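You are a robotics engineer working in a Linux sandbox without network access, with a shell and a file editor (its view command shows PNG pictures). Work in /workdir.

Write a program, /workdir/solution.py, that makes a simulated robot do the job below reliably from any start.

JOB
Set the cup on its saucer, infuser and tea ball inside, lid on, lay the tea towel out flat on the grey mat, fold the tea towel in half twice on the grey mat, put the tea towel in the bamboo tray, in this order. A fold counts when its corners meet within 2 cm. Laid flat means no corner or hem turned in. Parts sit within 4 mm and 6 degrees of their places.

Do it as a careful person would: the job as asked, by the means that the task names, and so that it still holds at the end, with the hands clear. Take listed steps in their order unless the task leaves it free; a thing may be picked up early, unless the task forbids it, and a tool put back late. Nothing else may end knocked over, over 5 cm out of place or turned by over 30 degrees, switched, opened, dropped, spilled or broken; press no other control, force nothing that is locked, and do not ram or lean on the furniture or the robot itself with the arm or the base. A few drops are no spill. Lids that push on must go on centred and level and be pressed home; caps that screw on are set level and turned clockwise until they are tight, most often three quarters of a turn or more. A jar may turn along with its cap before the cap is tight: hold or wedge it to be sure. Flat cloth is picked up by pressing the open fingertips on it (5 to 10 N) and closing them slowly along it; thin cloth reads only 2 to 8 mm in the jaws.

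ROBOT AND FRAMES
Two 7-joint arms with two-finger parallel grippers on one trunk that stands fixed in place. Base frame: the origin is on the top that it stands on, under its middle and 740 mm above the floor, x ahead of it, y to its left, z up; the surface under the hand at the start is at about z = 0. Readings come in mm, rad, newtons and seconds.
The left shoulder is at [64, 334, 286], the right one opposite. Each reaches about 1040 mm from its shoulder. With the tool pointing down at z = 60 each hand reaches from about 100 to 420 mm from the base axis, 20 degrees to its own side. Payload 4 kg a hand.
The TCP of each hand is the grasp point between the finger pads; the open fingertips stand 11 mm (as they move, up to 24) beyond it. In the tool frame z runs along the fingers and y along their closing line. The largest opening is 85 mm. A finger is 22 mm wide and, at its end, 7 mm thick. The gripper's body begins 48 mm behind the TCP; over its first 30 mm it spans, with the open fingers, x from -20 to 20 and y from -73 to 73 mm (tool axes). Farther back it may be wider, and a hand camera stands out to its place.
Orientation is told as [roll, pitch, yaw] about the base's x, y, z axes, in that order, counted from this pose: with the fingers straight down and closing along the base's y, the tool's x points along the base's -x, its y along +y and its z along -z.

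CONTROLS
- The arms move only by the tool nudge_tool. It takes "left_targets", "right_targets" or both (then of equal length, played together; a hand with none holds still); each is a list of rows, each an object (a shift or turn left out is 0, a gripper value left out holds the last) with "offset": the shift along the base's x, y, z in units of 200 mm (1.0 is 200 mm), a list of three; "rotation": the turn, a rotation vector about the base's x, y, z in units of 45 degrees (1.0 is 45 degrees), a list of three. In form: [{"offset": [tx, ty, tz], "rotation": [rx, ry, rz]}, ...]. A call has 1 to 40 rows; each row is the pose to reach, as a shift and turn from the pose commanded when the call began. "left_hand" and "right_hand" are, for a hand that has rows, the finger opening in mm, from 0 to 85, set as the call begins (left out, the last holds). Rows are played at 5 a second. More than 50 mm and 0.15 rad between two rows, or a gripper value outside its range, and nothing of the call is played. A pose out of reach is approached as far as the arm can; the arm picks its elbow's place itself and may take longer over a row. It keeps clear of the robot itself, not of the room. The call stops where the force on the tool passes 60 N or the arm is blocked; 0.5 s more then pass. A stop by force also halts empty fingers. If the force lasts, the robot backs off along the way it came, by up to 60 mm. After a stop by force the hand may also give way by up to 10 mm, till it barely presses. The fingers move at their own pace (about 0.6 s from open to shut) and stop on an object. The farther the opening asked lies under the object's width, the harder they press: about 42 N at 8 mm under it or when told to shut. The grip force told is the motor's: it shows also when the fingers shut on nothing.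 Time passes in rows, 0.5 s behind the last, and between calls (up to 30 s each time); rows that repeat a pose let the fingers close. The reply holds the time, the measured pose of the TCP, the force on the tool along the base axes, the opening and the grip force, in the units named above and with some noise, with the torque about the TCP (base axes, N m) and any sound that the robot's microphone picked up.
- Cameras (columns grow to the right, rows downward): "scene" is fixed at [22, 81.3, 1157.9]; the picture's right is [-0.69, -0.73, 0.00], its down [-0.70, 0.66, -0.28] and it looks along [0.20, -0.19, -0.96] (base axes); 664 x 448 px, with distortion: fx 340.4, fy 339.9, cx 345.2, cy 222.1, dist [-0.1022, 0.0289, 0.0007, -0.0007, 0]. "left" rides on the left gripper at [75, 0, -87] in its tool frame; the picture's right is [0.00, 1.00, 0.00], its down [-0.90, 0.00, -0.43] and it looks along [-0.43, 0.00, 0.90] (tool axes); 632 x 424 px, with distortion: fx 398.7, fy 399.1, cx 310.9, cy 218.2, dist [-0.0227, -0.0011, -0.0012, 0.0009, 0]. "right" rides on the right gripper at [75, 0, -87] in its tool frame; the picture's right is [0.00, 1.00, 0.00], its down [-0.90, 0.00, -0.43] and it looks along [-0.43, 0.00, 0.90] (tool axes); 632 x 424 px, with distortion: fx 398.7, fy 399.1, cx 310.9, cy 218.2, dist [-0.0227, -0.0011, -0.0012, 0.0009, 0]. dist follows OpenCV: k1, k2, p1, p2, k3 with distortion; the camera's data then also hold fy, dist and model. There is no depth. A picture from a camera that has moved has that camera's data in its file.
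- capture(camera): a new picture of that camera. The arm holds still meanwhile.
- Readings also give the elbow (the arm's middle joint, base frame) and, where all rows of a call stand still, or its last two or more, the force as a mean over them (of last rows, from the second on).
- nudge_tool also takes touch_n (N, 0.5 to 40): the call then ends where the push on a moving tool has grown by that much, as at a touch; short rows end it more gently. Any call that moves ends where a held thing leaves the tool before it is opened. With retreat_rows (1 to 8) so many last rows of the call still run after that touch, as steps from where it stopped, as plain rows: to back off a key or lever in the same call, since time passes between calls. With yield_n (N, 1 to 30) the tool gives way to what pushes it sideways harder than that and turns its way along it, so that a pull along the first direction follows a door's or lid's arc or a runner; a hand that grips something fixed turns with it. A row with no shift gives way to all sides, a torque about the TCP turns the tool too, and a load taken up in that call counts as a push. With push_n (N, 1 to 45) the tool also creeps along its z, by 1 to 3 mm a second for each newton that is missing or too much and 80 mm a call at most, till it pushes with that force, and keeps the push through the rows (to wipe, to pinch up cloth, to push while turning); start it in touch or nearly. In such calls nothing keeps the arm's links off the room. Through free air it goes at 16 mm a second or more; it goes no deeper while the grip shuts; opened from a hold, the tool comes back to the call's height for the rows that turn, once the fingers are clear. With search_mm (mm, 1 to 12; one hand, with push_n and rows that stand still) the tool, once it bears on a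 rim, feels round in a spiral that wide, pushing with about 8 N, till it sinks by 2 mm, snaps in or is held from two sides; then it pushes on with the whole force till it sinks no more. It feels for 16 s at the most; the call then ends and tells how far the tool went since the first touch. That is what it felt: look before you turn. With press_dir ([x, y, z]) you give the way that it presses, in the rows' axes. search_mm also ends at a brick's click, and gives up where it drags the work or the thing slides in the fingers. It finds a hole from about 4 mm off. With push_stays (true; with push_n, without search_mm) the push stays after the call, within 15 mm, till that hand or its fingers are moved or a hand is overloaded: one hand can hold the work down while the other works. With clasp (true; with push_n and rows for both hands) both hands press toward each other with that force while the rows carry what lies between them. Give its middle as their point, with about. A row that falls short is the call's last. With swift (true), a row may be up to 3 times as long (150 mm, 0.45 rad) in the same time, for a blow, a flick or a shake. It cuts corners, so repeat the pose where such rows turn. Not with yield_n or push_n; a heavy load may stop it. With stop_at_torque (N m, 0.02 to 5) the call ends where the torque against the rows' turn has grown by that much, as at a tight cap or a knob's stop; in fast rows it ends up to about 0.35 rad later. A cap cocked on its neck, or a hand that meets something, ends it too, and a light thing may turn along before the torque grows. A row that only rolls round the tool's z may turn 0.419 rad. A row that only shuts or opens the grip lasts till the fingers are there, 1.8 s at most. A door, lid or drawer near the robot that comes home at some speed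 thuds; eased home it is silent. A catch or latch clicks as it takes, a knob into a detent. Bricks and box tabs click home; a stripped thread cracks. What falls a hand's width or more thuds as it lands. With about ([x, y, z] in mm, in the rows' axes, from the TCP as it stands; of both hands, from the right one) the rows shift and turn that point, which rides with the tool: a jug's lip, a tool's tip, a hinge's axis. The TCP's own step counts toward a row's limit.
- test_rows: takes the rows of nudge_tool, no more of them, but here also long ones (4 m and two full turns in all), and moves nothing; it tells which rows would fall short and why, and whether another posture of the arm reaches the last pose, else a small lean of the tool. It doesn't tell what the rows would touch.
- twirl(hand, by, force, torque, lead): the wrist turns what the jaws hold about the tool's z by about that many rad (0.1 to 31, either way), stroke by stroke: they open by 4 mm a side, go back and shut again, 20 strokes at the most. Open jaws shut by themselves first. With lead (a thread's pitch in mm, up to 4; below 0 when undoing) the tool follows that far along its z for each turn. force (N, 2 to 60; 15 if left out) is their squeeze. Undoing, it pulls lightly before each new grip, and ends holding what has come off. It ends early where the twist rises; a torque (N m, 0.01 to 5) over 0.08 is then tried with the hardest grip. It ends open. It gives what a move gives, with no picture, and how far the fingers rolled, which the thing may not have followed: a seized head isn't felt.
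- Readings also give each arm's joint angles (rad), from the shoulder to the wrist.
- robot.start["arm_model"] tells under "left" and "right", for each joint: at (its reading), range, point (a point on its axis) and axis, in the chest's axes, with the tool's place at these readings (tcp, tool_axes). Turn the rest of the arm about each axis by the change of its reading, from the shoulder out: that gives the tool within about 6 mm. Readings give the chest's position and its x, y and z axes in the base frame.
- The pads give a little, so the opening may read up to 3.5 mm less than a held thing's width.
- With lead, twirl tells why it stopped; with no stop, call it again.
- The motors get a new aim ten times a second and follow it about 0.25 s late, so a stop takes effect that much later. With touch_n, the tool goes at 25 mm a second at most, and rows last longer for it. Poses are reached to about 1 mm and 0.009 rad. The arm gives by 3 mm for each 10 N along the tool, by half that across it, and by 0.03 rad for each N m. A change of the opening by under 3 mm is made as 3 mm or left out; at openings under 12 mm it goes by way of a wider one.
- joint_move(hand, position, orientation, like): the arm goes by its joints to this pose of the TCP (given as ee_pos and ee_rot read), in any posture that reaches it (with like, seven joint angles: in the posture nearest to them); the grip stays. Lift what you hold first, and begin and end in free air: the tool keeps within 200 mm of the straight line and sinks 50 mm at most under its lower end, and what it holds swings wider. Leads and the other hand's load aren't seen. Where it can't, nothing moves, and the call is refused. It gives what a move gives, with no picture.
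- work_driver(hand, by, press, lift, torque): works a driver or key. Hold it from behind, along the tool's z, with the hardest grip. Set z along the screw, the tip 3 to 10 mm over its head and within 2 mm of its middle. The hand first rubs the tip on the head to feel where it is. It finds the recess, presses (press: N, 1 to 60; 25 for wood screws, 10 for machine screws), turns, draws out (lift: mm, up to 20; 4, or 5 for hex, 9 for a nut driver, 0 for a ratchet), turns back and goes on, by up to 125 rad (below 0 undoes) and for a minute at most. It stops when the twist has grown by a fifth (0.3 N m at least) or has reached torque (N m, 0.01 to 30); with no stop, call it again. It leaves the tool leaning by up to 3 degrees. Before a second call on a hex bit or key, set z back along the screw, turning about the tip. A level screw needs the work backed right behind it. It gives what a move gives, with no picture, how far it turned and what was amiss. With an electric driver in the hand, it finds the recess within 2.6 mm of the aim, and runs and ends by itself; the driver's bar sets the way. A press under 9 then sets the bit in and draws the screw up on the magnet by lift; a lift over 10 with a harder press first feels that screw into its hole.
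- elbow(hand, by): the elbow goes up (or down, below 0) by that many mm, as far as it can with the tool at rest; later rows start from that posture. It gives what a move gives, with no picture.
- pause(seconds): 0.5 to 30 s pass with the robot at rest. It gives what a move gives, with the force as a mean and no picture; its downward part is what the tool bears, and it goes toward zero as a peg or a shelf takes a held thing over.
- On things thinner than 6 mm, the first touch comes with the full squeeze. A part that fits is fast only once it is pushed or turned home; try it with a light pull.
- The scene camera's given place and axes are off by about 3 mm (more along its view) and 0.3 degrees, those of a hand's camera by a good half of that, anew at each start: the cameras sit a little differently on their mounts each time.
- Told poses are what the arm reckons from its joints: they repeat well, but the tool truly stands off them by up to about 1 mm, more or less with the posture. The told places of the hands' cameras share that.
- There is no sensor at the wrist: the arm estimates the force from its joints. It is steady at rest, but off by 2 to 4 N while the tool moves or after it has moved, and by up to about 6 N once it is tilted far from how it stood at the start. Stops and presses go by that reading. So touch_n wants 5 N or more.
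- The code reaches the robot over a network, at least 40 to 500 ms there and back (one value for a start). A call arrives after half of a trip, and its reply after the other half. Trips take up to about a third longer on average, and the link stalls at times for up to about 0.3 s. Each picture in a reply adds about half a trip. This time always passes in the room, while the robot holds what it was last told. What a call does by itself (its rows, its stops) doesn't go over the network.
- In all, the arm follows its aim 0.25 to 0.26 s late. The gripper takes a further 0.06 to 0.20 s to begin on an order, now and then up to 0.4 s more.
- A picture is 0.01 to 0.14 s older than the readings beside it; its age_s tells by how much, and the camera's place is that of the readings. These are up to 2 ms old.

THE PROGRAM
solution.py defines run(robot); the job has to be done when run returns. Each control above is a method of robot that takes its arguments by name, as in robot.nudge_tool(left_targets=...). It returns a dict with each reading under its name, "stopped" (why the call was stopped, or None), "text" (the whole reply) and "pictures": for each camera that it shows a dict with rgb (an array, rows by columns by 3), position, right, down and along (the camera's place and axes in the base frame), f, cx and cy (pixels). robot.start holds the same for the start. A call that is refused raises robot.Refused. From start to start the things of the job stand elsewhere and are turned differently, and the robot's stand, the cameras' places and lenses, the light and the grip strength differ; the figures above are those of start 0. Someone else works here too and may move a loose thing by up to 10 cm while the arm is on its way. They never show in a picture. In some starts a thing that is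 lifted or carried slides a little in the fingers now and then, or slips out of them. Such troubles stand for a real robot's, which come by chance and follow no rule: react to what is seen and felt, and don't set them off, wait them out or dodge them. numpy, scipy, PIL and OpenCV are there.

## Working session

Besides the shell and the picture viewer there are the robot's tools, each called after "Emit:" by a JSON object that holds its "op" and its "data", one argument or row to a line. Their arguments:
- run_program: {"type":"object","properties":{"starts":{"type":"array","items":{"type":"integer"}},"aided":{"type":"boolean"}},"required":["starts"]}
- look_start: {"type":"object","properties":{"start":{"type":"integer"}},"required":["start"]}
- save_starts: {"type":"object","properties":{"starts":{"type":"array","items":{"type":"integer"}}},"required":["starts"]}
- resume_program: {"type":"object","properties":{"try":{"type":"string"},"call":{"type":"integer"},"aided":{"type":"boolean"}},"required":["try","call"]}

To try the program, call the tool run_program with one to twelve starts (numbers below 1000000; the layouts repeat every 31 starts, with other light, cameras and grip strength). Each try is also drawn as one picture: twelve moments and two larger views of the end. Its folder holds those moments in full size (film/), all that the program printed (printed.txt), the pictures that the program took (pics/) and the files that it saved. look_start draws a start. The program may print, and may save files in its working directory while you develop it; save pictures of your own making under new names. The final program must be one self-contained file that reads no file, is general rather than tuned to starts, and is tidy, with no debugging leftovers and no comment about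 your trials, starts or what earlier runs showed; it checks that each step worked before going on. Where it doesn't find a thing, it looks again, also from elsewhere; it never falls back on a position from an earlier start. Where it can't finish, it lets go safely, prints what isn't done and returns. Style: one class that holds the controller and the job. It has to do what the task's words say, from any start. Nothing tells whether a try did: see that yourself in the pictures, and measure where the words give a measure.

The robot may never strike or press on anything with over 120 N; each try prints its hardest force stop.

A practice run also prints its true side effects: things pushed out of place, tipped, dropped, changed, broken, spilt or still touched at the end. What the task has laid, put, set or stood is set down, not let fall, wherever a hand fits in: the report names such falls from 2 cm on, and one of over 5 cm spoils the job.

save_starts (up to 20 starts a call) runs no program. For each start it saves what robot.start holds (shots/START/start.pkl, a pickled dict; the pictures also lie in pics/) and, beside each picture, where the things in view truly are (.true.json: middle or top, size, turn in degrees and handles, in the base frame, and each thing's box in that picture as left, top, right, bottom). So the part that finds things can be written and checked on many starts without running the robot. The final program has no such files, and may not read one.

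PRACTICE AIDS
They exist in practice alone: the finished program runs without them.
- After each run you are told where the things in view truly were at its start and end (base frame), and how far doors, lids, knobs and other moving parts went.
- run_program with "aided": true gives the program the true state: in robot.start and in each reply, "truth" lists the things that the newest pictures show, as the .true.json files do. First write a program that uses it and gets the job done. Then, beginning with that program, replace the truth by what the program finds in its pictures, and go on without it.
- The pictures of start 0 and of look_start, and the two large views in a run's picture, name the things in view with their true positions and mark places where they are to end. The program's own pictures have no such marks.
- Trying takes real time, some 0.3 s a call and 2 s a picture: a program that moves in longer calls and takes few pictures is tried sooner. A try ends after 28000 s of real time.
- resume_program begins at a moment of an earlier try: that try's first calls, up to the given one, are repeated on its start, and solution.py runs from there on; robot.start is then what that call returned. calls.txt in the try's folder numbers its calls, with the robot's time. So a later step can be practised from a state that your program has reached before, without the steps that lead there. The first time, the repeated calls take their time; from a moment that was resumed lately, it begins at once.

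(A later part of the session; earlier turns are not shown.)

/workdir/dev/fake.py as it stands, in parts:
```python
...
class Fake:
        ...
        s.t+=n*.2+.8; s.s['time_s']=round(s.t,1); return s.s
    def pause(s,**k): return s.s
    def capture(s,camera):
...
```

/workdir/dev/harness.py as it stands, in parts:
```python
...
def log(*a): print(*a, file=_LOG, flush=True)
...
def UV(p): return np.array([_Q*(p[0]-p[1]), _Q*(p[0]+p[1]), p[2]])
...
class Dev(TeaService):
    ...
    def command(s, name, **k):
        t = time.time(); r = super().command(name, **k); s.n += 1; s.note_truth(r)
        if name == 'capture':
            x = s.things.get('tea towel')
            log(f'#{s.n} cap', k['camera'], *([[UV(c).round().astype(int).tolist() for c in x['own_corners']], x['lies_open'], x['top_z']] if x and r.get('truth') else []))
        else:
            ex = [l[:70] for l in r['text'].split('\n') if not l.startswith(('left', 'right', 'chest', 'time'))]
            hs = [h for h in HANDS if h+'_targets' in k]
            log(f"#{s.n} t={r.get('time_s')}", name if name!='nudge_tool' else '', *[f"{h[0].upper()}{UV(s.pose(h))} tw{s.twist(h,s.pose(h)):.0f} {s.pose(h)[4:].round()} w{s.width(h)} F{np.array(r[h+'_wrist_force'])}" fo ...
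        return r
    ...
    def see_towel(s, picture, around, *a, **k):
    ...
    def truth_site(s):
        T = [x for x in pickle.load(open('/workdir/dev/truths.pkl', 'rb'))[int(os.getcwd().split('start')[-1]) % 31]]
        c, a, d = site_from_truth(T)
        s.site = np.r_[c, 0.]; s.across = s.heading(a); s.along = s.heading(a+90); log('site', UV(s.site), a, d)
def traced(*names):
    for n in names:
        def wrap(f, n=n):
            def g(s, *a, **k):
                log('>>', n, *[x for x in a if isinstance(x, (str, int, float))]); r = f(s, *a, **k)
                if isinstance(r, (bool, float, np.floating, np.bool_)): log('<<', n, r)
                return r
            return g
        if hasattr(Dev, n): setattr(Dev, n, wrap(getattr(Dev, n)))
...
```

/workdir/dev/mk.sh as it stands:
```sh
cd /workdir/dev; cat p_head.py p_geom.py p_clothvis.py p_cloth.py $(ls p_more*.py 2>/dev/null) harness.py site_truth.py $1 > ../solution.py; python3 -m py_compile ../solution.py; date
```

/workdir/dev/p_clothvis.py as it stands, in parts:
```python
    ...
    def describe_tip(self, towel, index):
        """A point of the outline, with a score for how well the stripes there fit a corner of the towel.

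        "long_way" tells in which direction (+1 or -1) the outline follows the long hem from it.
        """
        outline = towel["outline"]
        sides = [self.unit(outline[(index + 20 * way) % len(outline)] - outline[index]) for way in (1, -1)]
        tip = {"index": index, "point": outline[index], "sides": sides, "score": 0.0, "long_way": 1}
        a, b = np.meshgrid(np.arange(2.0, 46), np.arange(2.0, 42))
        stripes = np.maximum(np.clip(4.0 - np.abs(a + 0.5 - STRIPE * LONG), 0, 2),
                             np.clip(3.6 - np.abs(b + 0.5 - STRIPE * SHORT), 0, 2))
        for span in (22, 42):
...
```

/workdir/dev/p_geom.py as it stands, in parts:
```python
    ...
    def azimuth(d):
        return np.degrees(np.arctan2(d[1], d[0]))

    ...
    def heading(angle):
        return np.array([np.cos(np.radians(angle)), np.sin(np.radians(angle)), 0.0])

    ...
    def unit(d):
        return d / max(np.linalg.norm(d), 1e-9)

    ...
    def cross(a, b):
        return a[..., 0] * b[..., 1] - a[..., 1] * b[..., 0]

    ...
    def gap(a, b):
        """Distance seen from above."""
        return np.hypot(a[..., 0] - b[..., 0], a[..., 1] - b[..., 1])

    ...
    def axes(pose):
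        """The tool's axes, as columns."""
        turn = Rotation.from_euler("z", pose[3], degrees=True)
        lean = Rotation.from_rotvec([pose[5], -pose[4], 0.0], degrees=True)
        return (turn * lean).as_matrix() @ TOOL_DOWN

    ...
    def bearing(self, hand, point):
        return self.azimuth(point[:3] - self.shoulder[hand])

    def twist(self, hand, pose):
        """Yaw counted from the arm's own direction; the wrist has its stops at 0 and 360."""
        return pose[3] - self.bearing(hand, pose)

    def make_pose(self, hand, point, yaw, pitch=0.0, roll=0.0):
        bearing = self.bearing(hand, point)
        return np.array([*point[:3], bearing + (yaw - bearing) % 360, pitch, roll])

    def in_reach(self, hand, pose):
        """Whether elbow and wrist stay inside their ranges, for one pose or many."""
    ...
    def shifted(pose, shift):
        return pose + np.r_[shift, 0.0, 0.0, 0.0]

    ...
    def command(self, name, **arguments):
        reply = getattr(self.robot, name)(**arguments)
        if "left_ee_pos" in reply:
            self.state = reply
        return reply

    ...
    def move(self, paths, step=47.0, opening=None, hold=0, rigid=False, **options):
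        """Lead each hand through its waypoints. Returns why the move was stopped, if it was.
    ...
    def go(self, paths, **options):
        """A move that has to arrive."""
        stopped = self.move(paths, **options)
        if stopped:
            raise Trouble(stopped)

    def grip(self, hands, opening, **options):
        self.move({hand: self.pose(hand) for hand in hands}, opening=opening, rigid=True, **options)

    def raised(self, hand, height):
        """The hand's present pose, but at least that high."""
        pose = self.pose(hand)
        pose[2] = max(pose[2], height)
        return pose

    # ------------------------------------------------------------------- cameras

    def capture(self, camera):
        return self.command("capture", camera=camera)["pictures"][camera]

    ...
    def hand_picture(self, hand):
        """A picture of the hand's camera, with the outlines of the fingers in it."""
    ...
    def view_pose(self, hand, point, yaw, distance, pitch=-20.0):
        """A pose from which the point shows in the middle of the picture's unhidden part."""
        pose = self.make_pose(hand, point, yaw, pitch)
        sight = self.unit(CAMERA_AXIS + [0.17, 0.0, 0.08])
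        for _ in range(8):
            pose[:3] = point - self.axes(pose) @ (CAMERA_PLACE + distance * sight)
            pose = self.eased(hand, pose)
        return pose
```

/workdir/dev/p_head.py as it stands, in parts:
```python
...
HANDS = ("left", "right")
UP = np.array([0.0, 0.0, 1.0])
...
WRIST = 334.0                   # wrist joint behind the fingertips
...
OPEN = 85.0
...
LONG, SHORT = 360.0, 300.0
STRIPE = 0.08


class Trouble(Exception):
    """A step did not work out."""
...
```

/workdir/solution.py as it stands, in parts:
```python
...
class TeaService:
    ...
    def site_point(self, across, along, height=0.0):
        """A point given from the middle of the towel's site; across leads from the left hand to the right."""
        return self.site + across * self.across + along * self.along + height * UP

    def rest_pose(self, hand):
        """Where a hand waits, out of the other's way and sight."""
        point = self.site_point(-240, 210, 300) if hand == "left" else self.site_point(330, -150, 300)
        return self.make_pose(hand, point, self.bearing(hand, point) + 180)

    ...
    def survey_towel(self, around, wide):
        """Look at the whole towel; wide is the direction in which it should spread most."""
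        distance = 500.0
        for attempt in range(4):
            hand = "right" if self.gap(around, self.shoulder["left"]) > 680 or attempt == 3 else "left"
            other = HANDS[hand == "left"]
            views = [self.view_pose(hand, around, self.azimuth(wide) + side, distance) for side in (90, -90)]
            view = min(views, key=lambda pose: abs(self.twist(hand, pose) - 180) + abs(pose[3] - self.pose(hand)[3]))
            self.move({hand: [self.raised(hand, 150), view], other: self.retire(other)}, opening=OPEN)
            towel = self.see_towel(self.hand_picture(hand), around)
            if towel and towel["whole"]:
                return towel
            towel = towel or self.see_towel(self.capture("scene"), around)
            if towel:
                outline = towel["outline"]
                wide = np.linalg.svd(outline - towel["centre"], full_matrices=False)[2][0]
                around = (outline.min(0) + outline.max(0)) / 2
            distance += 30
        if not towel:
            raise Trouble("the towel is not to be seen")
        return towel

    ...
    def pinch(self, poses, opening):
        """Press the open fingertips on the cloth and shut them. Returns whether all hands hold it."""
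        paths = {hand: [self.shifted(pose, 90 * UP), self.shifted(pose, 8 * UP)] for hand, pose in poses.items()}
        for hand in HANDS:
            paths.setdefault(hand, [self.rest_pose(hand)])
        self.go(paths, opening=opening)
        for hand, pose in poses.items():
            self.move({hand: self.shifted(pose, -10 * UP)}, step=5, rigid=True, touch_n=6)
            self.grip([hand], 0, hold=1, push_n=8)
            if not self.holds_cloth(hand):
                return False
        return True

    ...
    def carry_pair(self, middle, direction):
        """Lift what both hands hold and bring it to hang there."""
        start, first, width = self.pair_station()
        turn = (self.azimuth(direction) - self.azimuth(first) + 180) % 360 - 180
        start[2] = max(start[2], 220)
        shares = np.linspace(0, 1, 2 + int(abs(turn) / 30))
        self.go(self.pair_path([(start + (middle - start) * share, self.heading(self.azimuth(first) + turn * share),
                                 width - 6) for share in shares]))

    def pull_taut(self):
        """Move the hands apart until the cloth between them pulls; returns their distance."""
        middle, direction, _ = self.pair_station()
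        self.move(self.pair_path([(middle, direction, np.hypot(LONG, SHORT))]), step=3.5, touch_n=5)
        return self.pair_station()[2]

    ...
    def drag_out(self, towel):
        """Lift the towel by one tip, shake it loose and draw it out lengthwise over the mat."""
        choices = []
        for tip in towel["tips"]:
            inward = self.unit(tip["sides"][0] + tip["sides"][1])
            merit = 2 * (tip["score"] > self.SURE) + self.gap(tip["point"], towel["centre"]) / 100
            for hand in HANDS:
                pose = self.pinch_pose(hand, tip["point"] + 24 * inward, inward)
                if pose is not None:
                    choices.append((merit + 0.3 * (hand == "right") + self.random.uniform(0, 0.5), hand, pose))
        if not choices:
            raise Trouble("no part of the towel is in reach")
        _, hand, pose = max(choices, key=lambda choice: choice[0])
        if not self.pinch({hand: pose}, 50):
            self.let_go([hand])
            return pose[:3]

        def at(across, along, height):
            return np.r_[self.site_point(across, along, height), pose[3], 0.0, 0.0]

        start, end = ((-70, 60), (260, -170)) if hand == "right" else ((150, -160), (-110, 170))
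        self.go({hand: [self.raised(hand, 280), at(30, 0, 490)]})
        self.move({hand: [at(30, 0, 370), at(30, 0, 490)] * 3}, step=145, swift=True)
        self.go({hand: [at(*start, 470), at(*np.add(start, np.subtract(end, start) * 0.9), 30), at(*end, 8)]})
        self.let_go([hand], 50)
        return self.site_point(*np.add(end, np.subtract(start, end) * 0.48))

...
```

View /workdir/runs/008_start5/film.png

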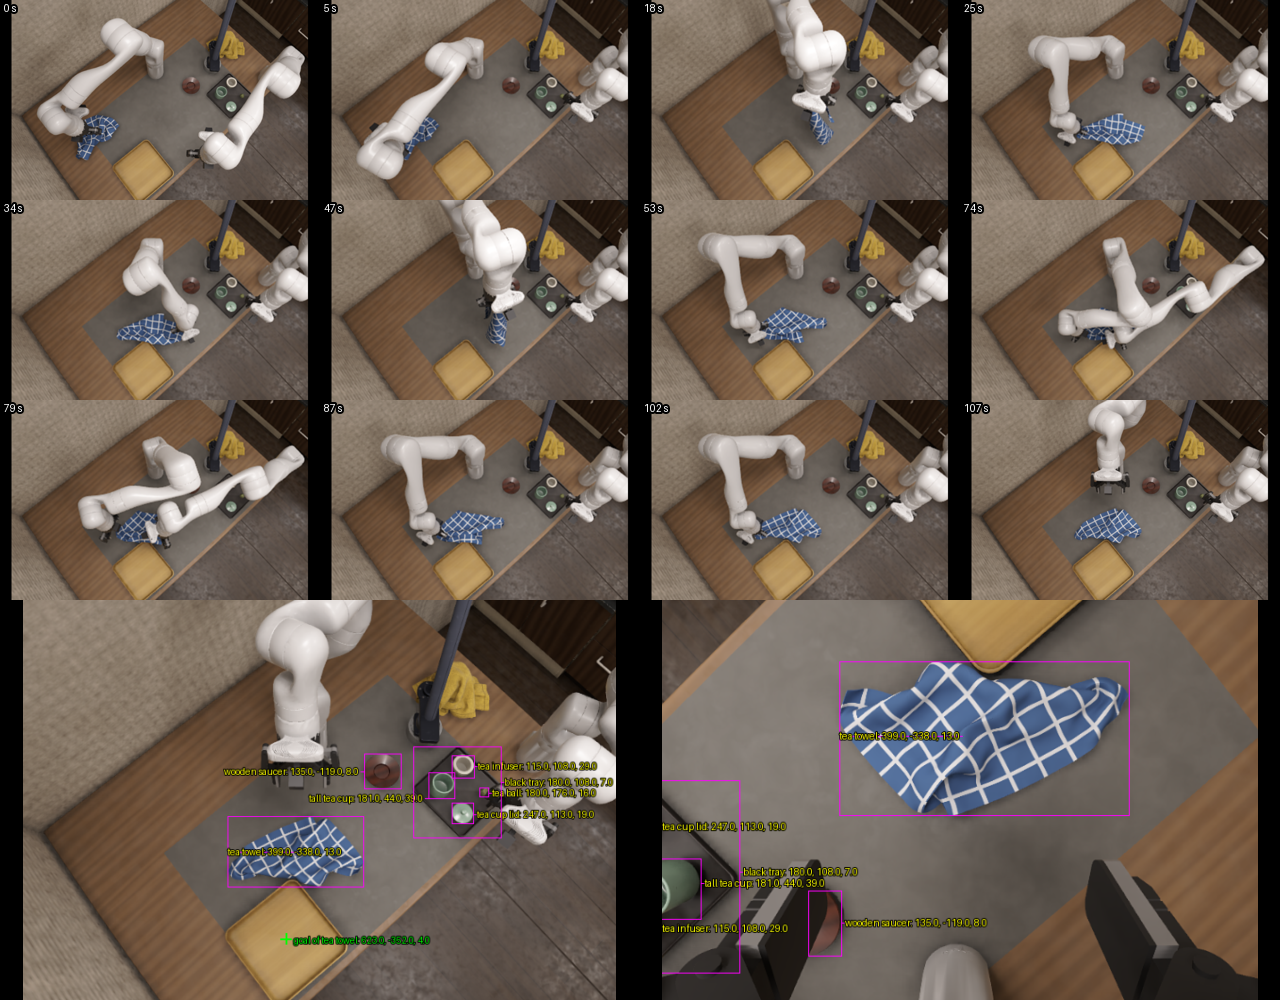

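```bash
cd /workdir/dev; python3 - <<'E'
import re
s=open('p_geom.py').read()
s=s.replace('''    # ------------------------------------------------------------------- cameras
''','''    def straighten(self, hand):
        """Bring a wandering elbow back above the line from shoulder to wrist."""
        joints = self.state[hand + "_joint angles"]
        if joints[1] > 0 and abs(joints[2]) < 0.45:
            return
        pose, mirror = self.pose(hand), 1 if hand == "right" else -1
        like = [mirror * np.radians(self.bearing(hand, pose)), 0.45, 0.0, 1.35, 0.0, 1.35,
                mirror * np.radians(self.twist(hand, pose) - 180)]
        try:
            self.command("joint_move", hand=hand, position=self.state[hand + "_ee_pos"],
                         orientation=self.state[hand + "_ee_rot"], like=like)
        except self.robot.Refused:
            self.command("elbow", hand=hand, by=200)

    # ------------------------------------------------------------- keeping clear

    def hand_shape(self, pose, opening):
        """Centres and radii of balls that cover the fingers, the camera and the wrist."""
        half = opening / 2
        paired = ((0, half + 3, -12, 12), (0, half + 8, -34, 14), (0, half / 2 + 34, -64, 21),
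                  (0, 42, -98, 30), (78, 30, -115, 28))
        balls = np.array([[x, side * y, z, radius] for x, y, z, radius in paired for side in (1, -1)]
                         + [[0, 0, -back, 48] for back in (160, 220, 280, WRIST)])
        return pose[:3] + balls[:, :3] @ self.axes(pose).T, balls[:, 3]

    def outside(self, thing, points):
        """How far points lie outside a thing's footprint, a rectangle with rounded corners."""
        offset = points - thing["centre"]
        local = np.stack([offset @ self.heading(thing["yaw"] + turn) for turn in (0, 90)], -1)
        excess = np.abs(local) - thing["half"] + thing["rounding"]
        return np.linalg.norm(np.maximum(excess, 0), axis=-1) + np.minimum(excess.max(-1), 0) - thing["rounding"]

    def clearance(self, pose, opening, things):
        """The least distance between a hand and any of the things."""
        centres, radii = self.hand_shape(pose, opening)
        return min((np.hypot(np.maximum(self.outside(thing, centres), 0),
                             np.maximum(centres[:, 2] - thing["top"], 0)) - radii).min() for thing in things)

    def between_hands(self, poses, opening):
        (first, radii), (second, others) = (self.hand_shape(pose, opening) for pose in poses)
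        return (np.linalg.norm(first[:, None] - second, axis=-1) - radii[:, None] - others).min()

    @staticmethod
    def post(centre, radius, top):
        return {"centre": np.r_[centre[:2], 0.0], "yaw": 0.0, "half": radius, "rounding": radius, "top": top}

    # ------------------------------------------------------------------- cameras
''')
s=s.replace("[0.17, 0.0, 0.08]","[0.06, 0.0, 0.03]")
open('p_geom.py','w').write(s)
E
cat > p_cloth.py <<'E'

    # -------------------------------------------------------- handling the towel

    def site_point(self, across, along, height=0.0):
        """A point given from the middle of the towel's site; across leads from the left hand to the right."""
        return self.site + across * self.across + along * self.along + height * UP

    def rest_pose(self, hand):
        """Where a hand waits, out of the other's way and sight."""
        point = self.site_point(-240, 210, 300) if hand == "left" else self.site_point(330, -150, 300)
        return self.make_pose(hand, point, self.bearing(hand, point) + 180)

    def retire(self, hand):
        return [self.raised(hand, 160), self.rest_pose(hand)]

    def survey_towel(self):
        """Look at the towel with the left hand, while the right one waits or keeps its hold."""
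        around = self.site_point(25, -25)
        paths = {"left": [self.raised("left", 160), self.view_pose("left", around, 180, 570)]}
        if "right" not in self.holding:
            paths["right"] = self.retire("right")
        self.move(paths, opening=OPEN)
        if "right" not in self.holding:
            self.straighten("right")
        towel = self.see_towel(self.hand_picture("left"), around)
        if "right" in self.holding or towel and towel["whole"]:
            return towel
        return self.search_towel()

    def search_towel(self):
        """Look for the towel with the right hand, wherever the overhead camera or the last look suggests."""
        self.move({hand: self.retire(hand) for hand in HANDS}, opening=OPEN)
        around = self.site_point(250, -120)
        towel = self.see_towel(self.capture("scene"), around)
        for yaw in (180, 135, 225):
            around = towel["centre"] if towel else around
            self.move({"right": self.view_pose("right", around, yaw, 500)})
            towel = self.see_towel(self.hand_picture("right"), around) or towel
            if towel and towel["whole"]:
                break
        if not towel:
            raise Trouble("the towel is not to be seen")
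        return towel

    def pinch_poses(self, hand, point, closing, opening=PINCH):
        """The poses that put both fingertips on the table about the point, clear of all else."""
        poses = []
        for side in (90, -90):
            for pitch in sorted(range(-36, 37, 3), key=abs):
                pose = self.make_pose(hand, point * [1, 1, 0], self.azimuth(closing) + side, pitch)
                pose[2] = 11 * np.sin(np.radians(abs(pitch)))
                if (25 < self.twist(hand, pose) < 335 and self.in_reach(hand, pose)
                        and self.clearance(pose, opening, self.obstacles) > 0):
                    poses.append(pose)
                    break
        return poses

    def tip_pinches(self, hand, tip, hem=None):
        """Ways to pinch a tip, as (cost, pose); best is to close square to the hem of that number."""
        middle = self.unit(tip["sides"][0] + tip["sides"][1])
        grips = [(30, tip["point"] + 23 * middle, middle)]
        if tip["score"] > SURE:
            for side in (0, 1):
                edge, other = tip["sides"][side], tip["sides"][1 - side]
                inward = self.unit(other - (other @ edge) * edge)
                grips.append((0 if hem in (None, side) else 60, tip["point"] + 14 * edge + 18 * inward, inward))
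        else:
            grips.append((50, tip["point"] + 20 * middle, np.cross(UP, middle)))
        return [(cost + 3 * abs(pose[4]), pose)
                for cost, point, closing in grips for pose in self.pinch_poses(hand, point, closing)]

    def strain(self, hand, yaw, points):
        """A cost for how near the wrist comes to its stops with that yaw at those points."""
        worst = max(abs(yaw - self.bearing(hand, point) - 180) for point in points)
        return 0.3 * worst + 3 * max(0, worst - 140)

    def pinch(self, poses, opening=PINCH):
        """Press the open fingertips on the cloth and shut them."""
        paths = {hand: [self.shifted(pose, 150 * UP), self.shifted(pose, 8 * UP)] for hand, pose in poses.items()}
        if "left" not in poses:
            self.go({"left": self.rest_pose("left")})
        self.go(paths, opening=opening)
        for hand, pose in poses.items():
            self.holding.add(hand)
            self.move({hand: self.shifted(pose, -10 * UP)}, step=5, rigid=True, touch_n=6)
            self.grip([hand], 0, hold=1, push_n=8)
            self.check_hold()

    def check_hold(self):
        if not all(0.7 < self.width(hand) < 25 for hand in self.holding):
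            raise Trouble("the towel is not in the fingers")

    def let_go(self, hands, opening=PINCH):
        self.grip(hands, opening)
        self.holding -= set(hands)
        self.move({hand: self.shifted(self.pose(hand), 60 * UP) for hand in hands})

    def put_down_towel(self):
        """Lower whatever still hangs in the fingers onto the site and let go."""
        for hand in [hand for hand in self.holding if self.width(hand) < 0.7]:
            self.let_go([hand])
            self.move({hand: self.retire(hand)})
        for hand in sorted(self.holding):
            pose = self.pose(hand)
            if pose[2] > 30:
                place = self.site_point(-80 if hand == "left" else 100, 30)
                self.move({hand: [np.r_[place + height * UP, pose[3], 0, 0] for height in (max(pose[2], 130), 12)]})
            self.let_go([hand])
            self.move({hand: self.retire(hand)})

    def pair_path(self, stations):
        """Waypoints for both hands from pairs of points; each hand turns with the line between the two."""
        poses = {hand: self.pose(hand) for hand in HANDS}
        start = self.azimuth(poses["right"] - poses["left"])
        paths = {hand: [] for hand in HANDS}
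        for points in stations:
            turn = (self.azimuth(points[1] - points[0]) - start + 180) % 360 - 180
            for hand, point in zip(HANDS, points):
                paths[hand].append(np.r_[point, poses[hand][3] + turn, 0.0, 0.0])
        return paths

    @staticmethod
    def station(middle, direction, width):
        return middle - width / 2 * direction, middle + width / 2 * direction

    def pair_station(self):
        left, right = self.pose("left")[:3], self.pose("right")[:3]
        return (left + right) / 2, self.unit((right - left) * [1, 1, 0]), self.gap(left, right)

    def carry_pair(self, middle, direction):
        """Lift what both hands hold and bring it to hang there."""
        start, first, width = self.pair_station()
        turn = (self.azimuth(direction) - self.azimuth(first) + 180) % 360 - 180
        start[2] = max(start[2], 200)
        self.go(self.pair_path([
            self.station(start + (middle - start) * share, self.heading(self.azimuth(first) + turn * share), width - 6)
            for share in np.linspace(0, 1, 2 + int(abs(turn) / 30))]))
        self.check_hold()

    def pull_taut(self):
        """Move the hands apart until the cloth between them pulls; returns their distance."""
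        middle, direction, _ = self.pair_station()
        self.move(self.pair_path([self.station(middle, direction, np.hypot(LONG, SHORT))]), step=3.5, touch_n=5)
        self.check_hold()
        return self.pair_station()[2]

    def hem_course(self, length):
        """For a held hem of that length: its direction, and the places its middle passes as it is laid."""
        if length == SHORT:
            return self.across, [self.site_point(0, 205, LONG + 5), self.site_point(0, -110, 40),
                                 self.site_point(0, 16 - LONG / 2, 5)]
        return -self.along, [self.site_point(-135, 10, SHORT + 15), self.site_point(100, 5, 45),
                             self.site_point(SHORT / 2 - 16, 0, 5)]

    def lay_by_hem(self, length, width):
        """Draw the towel, hanging by one hem, down onto its site."""
        direction, course = self.hem_course(length)
        self.go(self.pair_path([self.station(place, direction, width - 10) for place in course]))
        self.let_go(HANDS)

    def lay_by_diagonal(self, width):
        """Draw the towel, hanging by opposite corners, down so that the other two trail on the mat."""
        self.go(self.pair_path([
            self.station(self.site_point(25, 180, 270), self.across, width - 10),
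            self.station(self.site_point(50, -20, 110), self.unit(self.across - 0.13 * self.along), width - 15),
            self.station(self.site_point(85, -150, 8), self.unit(self.across - 0.25 * self.along), width - 55)]))
        self.let_go(["left"])

    def stretch_and_lay(self, length):
        """Stretch what both hands hold, taken to be a hem of that length, and lay it as suits what it is."""
        direction, course = self.hem_course(length)
        self.carry_pair(course[0] + 15 * UP, direction)
        width = self.pull_taut()
        found = SHORT if width < SHORT else LONG
        if width > LONG + 15 and length == SHORT:
            return self.lay_by_diagonal(width)
        if found != length:
            direction, course = self.hem_course(found)
            self.carry_pair(course[0] + 15 * UP, direction)
        self.lay_by_hem(found, width)

    def hems(self, towel):
        """The hems that lie free and straight between two corners, as (length, first corner, second corner)."""
        outline = towel["outline"]
        corners = [tip for tip in towel["tips"] if tip["score"] > SURE]
        found = []
        for first, second in zip(corners, corners[1:] + corners[:1]):
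            length = LONG if first["long_way"] == 1 else SHORT
            reach = second["point"] - first["point"]
            stretch = np.roll(outline, -first["index"], 0)[:(second["index"] - first["index"]) % len(outline) + 1]
            if (-40 < np.linalg.norm(reach) - length < 12 and second["long_way"] != first["long_way"]
                    and np.abs(self.cross(stretch - first["point"], self.unit(reach))).max() < 30):
                found.append((length, first, second))
        return found

    def best_hem_hold(self, towel):
        """The best way to take a free hem with both hands, as (its length, poses), or None."""
        choices = []
        for length, *corners in self.hems(towel):
            direction, course = self.hem_course(length)
            ends = [self.station(place, direction, length) for place in course]
            for order in ((0, 1), (1, 0)):
                line = corners[order[1]]["point"] - corners[order[0]]["point"]
                if not -150 < self.azimuth(line) < 5:
                    continue
                turn = self.azimuth(direction) - self.azimuth(line)
                options = [[(cost + self.strain(hand, pose[3] + turn, [end[k] for end in ends]), pose)
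                            for cost, pose in self.tip_pinches(hand, corners[order[k]], order[k])]
                           for k, hand in enumerate(HANDS)]
                flaws = 600 * (2 - corners[0]["score"] - corners[1]["score"]) + 3 * abs(length - np.linalg.norm(line))
                choices += [(flaws + 80 * (length == LONG) + a + b, length, {"left": left, "right": right})
                            for a, left in options[0] for b, right in options[1]
                            if self.between_hands((left, right), PINCH) > 40]
        return min(choices, key=lambda choice: choice[0])[1:] if choices else None

    def drag_by_corner(self, towel):
        """Hang the towel from its likeliest corner in the right hand and draw it out over the mat."""
        start, end = self.site_point(-120, 130, 480), self.site_point(265, -225, 8)
        choices = []
        for tip in towel["tips"]:
            turn = (self.azimuth(start - end) - self.azimuth(tip["sides"][0] + tip["sides"][1]) + 180) % 360 - 180
            merit = (500 * tip["score"] * (tip["score"] > SURE) + 2 * self.gap(tip["point"], towel["centre"])
                     - 3 * max(0, self.outside(self.mat, tip["point"]) + 20) + self.random.uniform(0, 60))
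            for cost, pose in self.tip_pinches("right", tip):
                yaw = self.make_pose("right", (start + end) / 2, pose[3] + turn)[3]
                choices.append((cost + self.strain("right", yaw, (start, end)) - merit, pose, yaw))
        if not choices:
            raise Trouble("no part of the towel is in reach")
        _, pose, yaw = min(choices, key=lambda choice: choice[0])
        self.pinch({"right": pose})
        above = np.r_[(pose[:2] + self.site[:2]) / 2, 440]
        self.go({"right": [self.raised("right", 200), np.r_[above, (pose[3] + yaw) / 2, 0, 0], np.r_[start, yaw, 0, 0]]})
        self.check_hold()
        self.go({"right": np.r_[end, yaw, 0, 0]})
        self.check_hold()

    def second_corner(self, towel):
        """A pinch for the left hand, best at a corner next to the one that the right hand holds."""
        held = self.pose("right")
        choices = []
        for tip in towel["tips"]:
            distance = self.gap(tip["point"], held)
            merit = distance + (tip["score"] > SURE) * (400 + 300 * tip["score"] + 300 * (distance < LONG))
            turn = self.azimuth(self.across) - self.azimuth(held[:3] - tip["point"])
            choices += [(cost + self.strain("left", pose[3] + turn, [self.site_point(-140, 0)]) - merit, pose)
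                        for cost, pose in self.tip_pinches("left", tip)
                        if distance > 200 and self.between_hands((pose, held), PINCH) > 70]
        if not choices:
            raise Trouble("no second corner is in reach")
        return min(choices, key=lambda choice: choice[0])[1]

    def open_out(self, towel):
        """Work from one corner to two neighbouring ones, and lay the towel by them."""
        self.drag_by_corner(towel)
        for _ in range(3):
            towel = self.survey_towel()
            if not towel:
                break
            self.pinch({"left": self.second_corner(towel)})
            self.stretch_and_lay(SHORT)
            if not self.holding:
                break

    def lies_flat(self, towel):
        """Whether the towel lies open, with all its hems out, on the mat and clear of the other things."""
        hems = self.hems(towel)
        return (len(hems) == 4 and towel["area"] > 0.965 * LONG * SHORT
                and all(self.gap(first["point"], second["point"]) > length - 12 for length, first, second in hems))

    def spread_towel(self):
        towel, before = self.search_towel(), 0
        for _ in range(self.ROUNDS):
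            if self.lies_flat(towel):
                return towel
            hold = self.best_hem_hold(towel) if towel["area"] > before or towel["area"] > 0.95 * LONG * SHORT else None
            before = 1.02 * towel["area"] if hold else 0
            try:
                if hold:
                    self.pinch(hold[1])
                    self.stretch_and_lay(hold[0])
                else:
                    self.open_out(towel)
            except Trouble as trouble:
                self.note(trouble)
            self.put_down_towel()
            towel = self.survey_towel()
        if not self.lies_flat(towel):
            raise Trouble("the towel does not lie flat")
        return towel
E
python3 - <<'E'
s=open('/workdir/dev/p_head.py').read()
s=s.replace('STRIPE = 0.08\n','STRIPE = 0.08\nSURE = 0.6                      # least stripe score of a corner\nPINCH = 38.0                    # opening for a pinch\n')
s=s.rstrip('\n')+'''
        self.holding = set()
        self.random = np.random.default_rng(0)

    @staticmethod
    def note(trouble):
        print(f"Trying again: {trouble}.")
'''
open('/workdir/dev/p_head.py','w').write(s)
s=open('/workdir/dev/harness.py').read()
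s=s.replace("log('site', UV(s.site), a, d)\n","""log('site', UV(s.site), a, d)
        T = {x['name']: x for x in T}
        box = lambda c, yaw, half, r, top: dict(centre=np.r_[c[:2], 0.], yaw=yaw, half=np.array(half, float), rounding=r, top=top)
        s.mat = box(T['grey mat']['top'], 135, (430, 270), 0, 0)
        s.tray = box(T['bamboo tray']['centre'], T['bamboo tray']['yaw'], (120, 120), 18, 28)
        c = np.mean([T[n]['centre'] for n in ('tall tea cup', 'tea ball')], 0); sa = np.array(T['wooden saucer']['centre'])
        s.obstacles = [s.tray, box(c, T['tall tea cup']['yaw'], (100, 100), 10, 14), s.post(sa, 54, 15), s.post(sa, 40, 125), s.post(s.shoulder['right'], 75, 400)]
    def note(s, t): log('!! trouble', t)
""")
s=s.replace("""for h in hs], *ex)""","""+(f" E{UV(r['right_elbow']).round()}" if h=='right' else '') for h in hs], *ex)""").replace("""F{np.array(r[h+'_wrist_force'])}" +(""","""F{np.array(r[h+'_wrist_force']).round().astype(int)}" +(""")
s=s.replace("hs = [h for h in HANDS if h+'_targets' in k]","hs = [h for h in HANDS if h+'_targets' in k or k.get('hand') == h]\n            if name in ('joint_move', 'elbow'): ex.append(r[k['hand']+'_joint angles'])")
s=s.replace("ex = [l[:70]","ex = [l[:40]")
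open('/workdir/dev/harness.py','w').write(s)
s=open('/workdir/dev/fake.py').read()
s=s.replace("    def pause(","    def joint_move(s,**k): return s.s\n    def elbow(s,**k): return s.s\n    def pause(")
open('/workdir/dev/fake.py','w').write(s)
E
cat > x1.py <<'E'
traced('drag_by_corner','stretch_and_lay','pinch','pull_taut','lay_by_diagonal','lay_by_hem','put_down_towel','lies_flat','search_towel')
def experiment(s):
    s.truth_site(); s.ROUNDS=3
    s.spread_towel()
E
bash mk.sh x1.py; python3 fake.py 30; cut -c1-170 /tmp/f_start0/log.txt | head -50; tail -5 /tmp/f_start0/log.txt
```

```text
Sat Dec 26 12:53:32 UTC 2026
EXC 6, in run
    try: experiment(s)
         ~~~~~~~~~~^^^
  File "/workdir/solution.py", line 774, in experiment
    s.spread_towel()
    ~~~~~~~~~~~~~~^^
  File "/workdir/solution.py", line 674, in spread_towel
    raise Trouble("the towel does not lie flat")
sol.Trouble: the towel does not lie flat

site [411.5 117.4   0. ] -45 22.399998
>> search_towel
#1 t=5.0  L[171.5 327.4 300. ] tw180 [-0.  0.] w85.0 F[0 0 0] R[741.5 -32.6 300. ] tw180 [-0.  0.] w85.0 F[0 0 0] E[ 375. -108.  686.]
#2 cap scene
   seen 1 whole True area 0.250 [([661, 51], 0.68)]
#3 t=6.8  R[767.6 -70.9 369.8] tw211 [-20.   0.] w85.0 F[0 0 0] E[ 375. -108.  686.]
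#4 cap right
   seen 2 whole True area 0.264 [([666, 52], 0.86), ([795, -132], 0.75)]
>> lies_flat
<< lies_flat False
>> drag_by_corner
>> pinch
#5 t=7.8  L[171.5 327.4 300. ] tw180 [-0.  0.] w85.0 F[0 0 0]
#6 t=13.6  R[676.6  31.3   8. ] tw37 [-0. -0.] w38.0 F[0 0 0] E[ 375. -108.  686.]
#7 t=15.2  R[676.6  31.3 -10. ] tw37 [-0.  0.] w38.0 F[0 0 0] E[ 375. -108.  686.]
#8 t=16.4  R[676.6  31.3 -10. ] tw37 [-0.  0.] w2.4 F[0 0 0] E[ 375. -108.  686.]
#9 t=23.8  R[291.5 247.4 480. ] tw186 [-5.  1.] w2.4 F[0 0 0] E[ 375. -108.  686.]
#10 t=27.6  R[ 676.5 -107.6    8. ] tw262 [-0.  0.] w2.4 F[0 0 0] E[ 375. -108.  686.]
#11 t=30.0  L[349.6 105.  431.3] tw243 [-25.   9.] w85.0 F[0 0 0]
#12 cap left
   seen 3 whole True area 0.201 [([666, 51], 0.85)]
!! trouble no second corner is in reach
>> put_down_towel
#13 t=31.0  R[ 676.5 -107.6    8. ] tw262 [-0.  0.] w38.0 F[0 0 0] E[ 375. -108.  686.]
#14 t=32.2  R[ 676.5 -107.6   68. ] tw262 [-0.  0.] w38.0 F[0 0 0] E[ 375. -108.  686.]
#15 t=35.4  R[741.5 -32.6 300. ] tw180 [-0.  0.] w38.0 F[0 0 0] E[ 375. -108.  686.]
#16 t=36.6  L[349.6 105.  431.3] tw243 [-25.   9.] w85.0 F[0 0 0] R[741.5 -32.6 300. ] tw180 [-0.  0.] w85.0 F[0 0 0] E[ 375. -108.  686.]
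#17 t=36.6 joint_move R[741.5 -32.6 300. ] tw180 [-0.  0.] w85.0 F[0 0 0] E[ 375. -108.  686.] [-0.045, 0.304, 0.607, 1.559, -0.176, 1.333, -2.471]
#18 cap left
   seen 4 whole True area 0.201 [([666, 51], 0.85)]
>> lies_flat
<< lies_flat False
>> drag_by_corner
>> pinch
#19 t=38.8  L[171.5 327.4 300. ] tw180 [-0.  0.] w85.0 F[0 0 0]
#20 t=44.0  R[676.6  31.2   8. ] tw37 [-0.  0.] w38.0 F[0 0 0] E[ 375. -108.  686.]
#21 t=45.6  R[676.6  31.2 -10. ] tw37 [-0.  0.] w38.0 F[0 0 0] E[ 375. -108.  686.]
#22 t=46.8  R[676.6  31.2 -10. ] tw37 [-0.  0.] w2.4 F[0 0 0] E[ 375. -108.  686.]
#23 t=54.2  R[291.5 247.4 480. ] tw186 [-5.  1.] w2.4 F[0 0 0] E[ 375. -108.  686.]
#24 t=58.0  R[ 676.5 -107.6    8. ] tw262 [-0.  0.] w2.4 F[0 0 0] E[ 375. -108.  686.]
#25 t=60.4  L[349.6 105.  431.3] tw243 [-25.   9.] w85.0 F[0 0 0]
#26 cap left
   seen 5 whole True area 0.201 [([666, 51], 0.85)]
!! trouble no second corner is in reach
>> put_down_towel
#27 t=61.4  R[ 676.5 -107.6    8. ] tw262 [-0.  0.] w38.0 F[0 0 0] E[ 375. -108.  686.]
#28 t=62.6  R[ 676.5 -107.6   68. ] tw262 [-0.  0.] w38.0 F[0 0 0] E[ 375. -108.  686.]
#29 t=65.8  R[741.5 -32.6 300. ] tw180 [-0.  0.] w38.0 F[0 0 0] E[ 375. -108.  686.]
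#30 t=67.0  L[349.6 105.  431.3] tw243 [-25.   9.] w85.0 F[0 0 0] R[741.5 -32.6 300. ] tw180 [-0.  0.] w85.0 F[0 0 0] E[ 375. -108.  686.]
#31 t=67.0 joint_move R[741.5 -32.6 300. ] tw180 [-0.  0.] w85.0 F[0 0 0] E[ 375. -108.  686.] [-0.045, 0.304, 0.607, 1.559, -0.176, 1.333, -2.471]
  File "/workdir/solution.py", line 674, in spread_towel
    raise Trouble("the towel does not lie flat")
sol.Trouble: the towel does not lie flat

real 1
```

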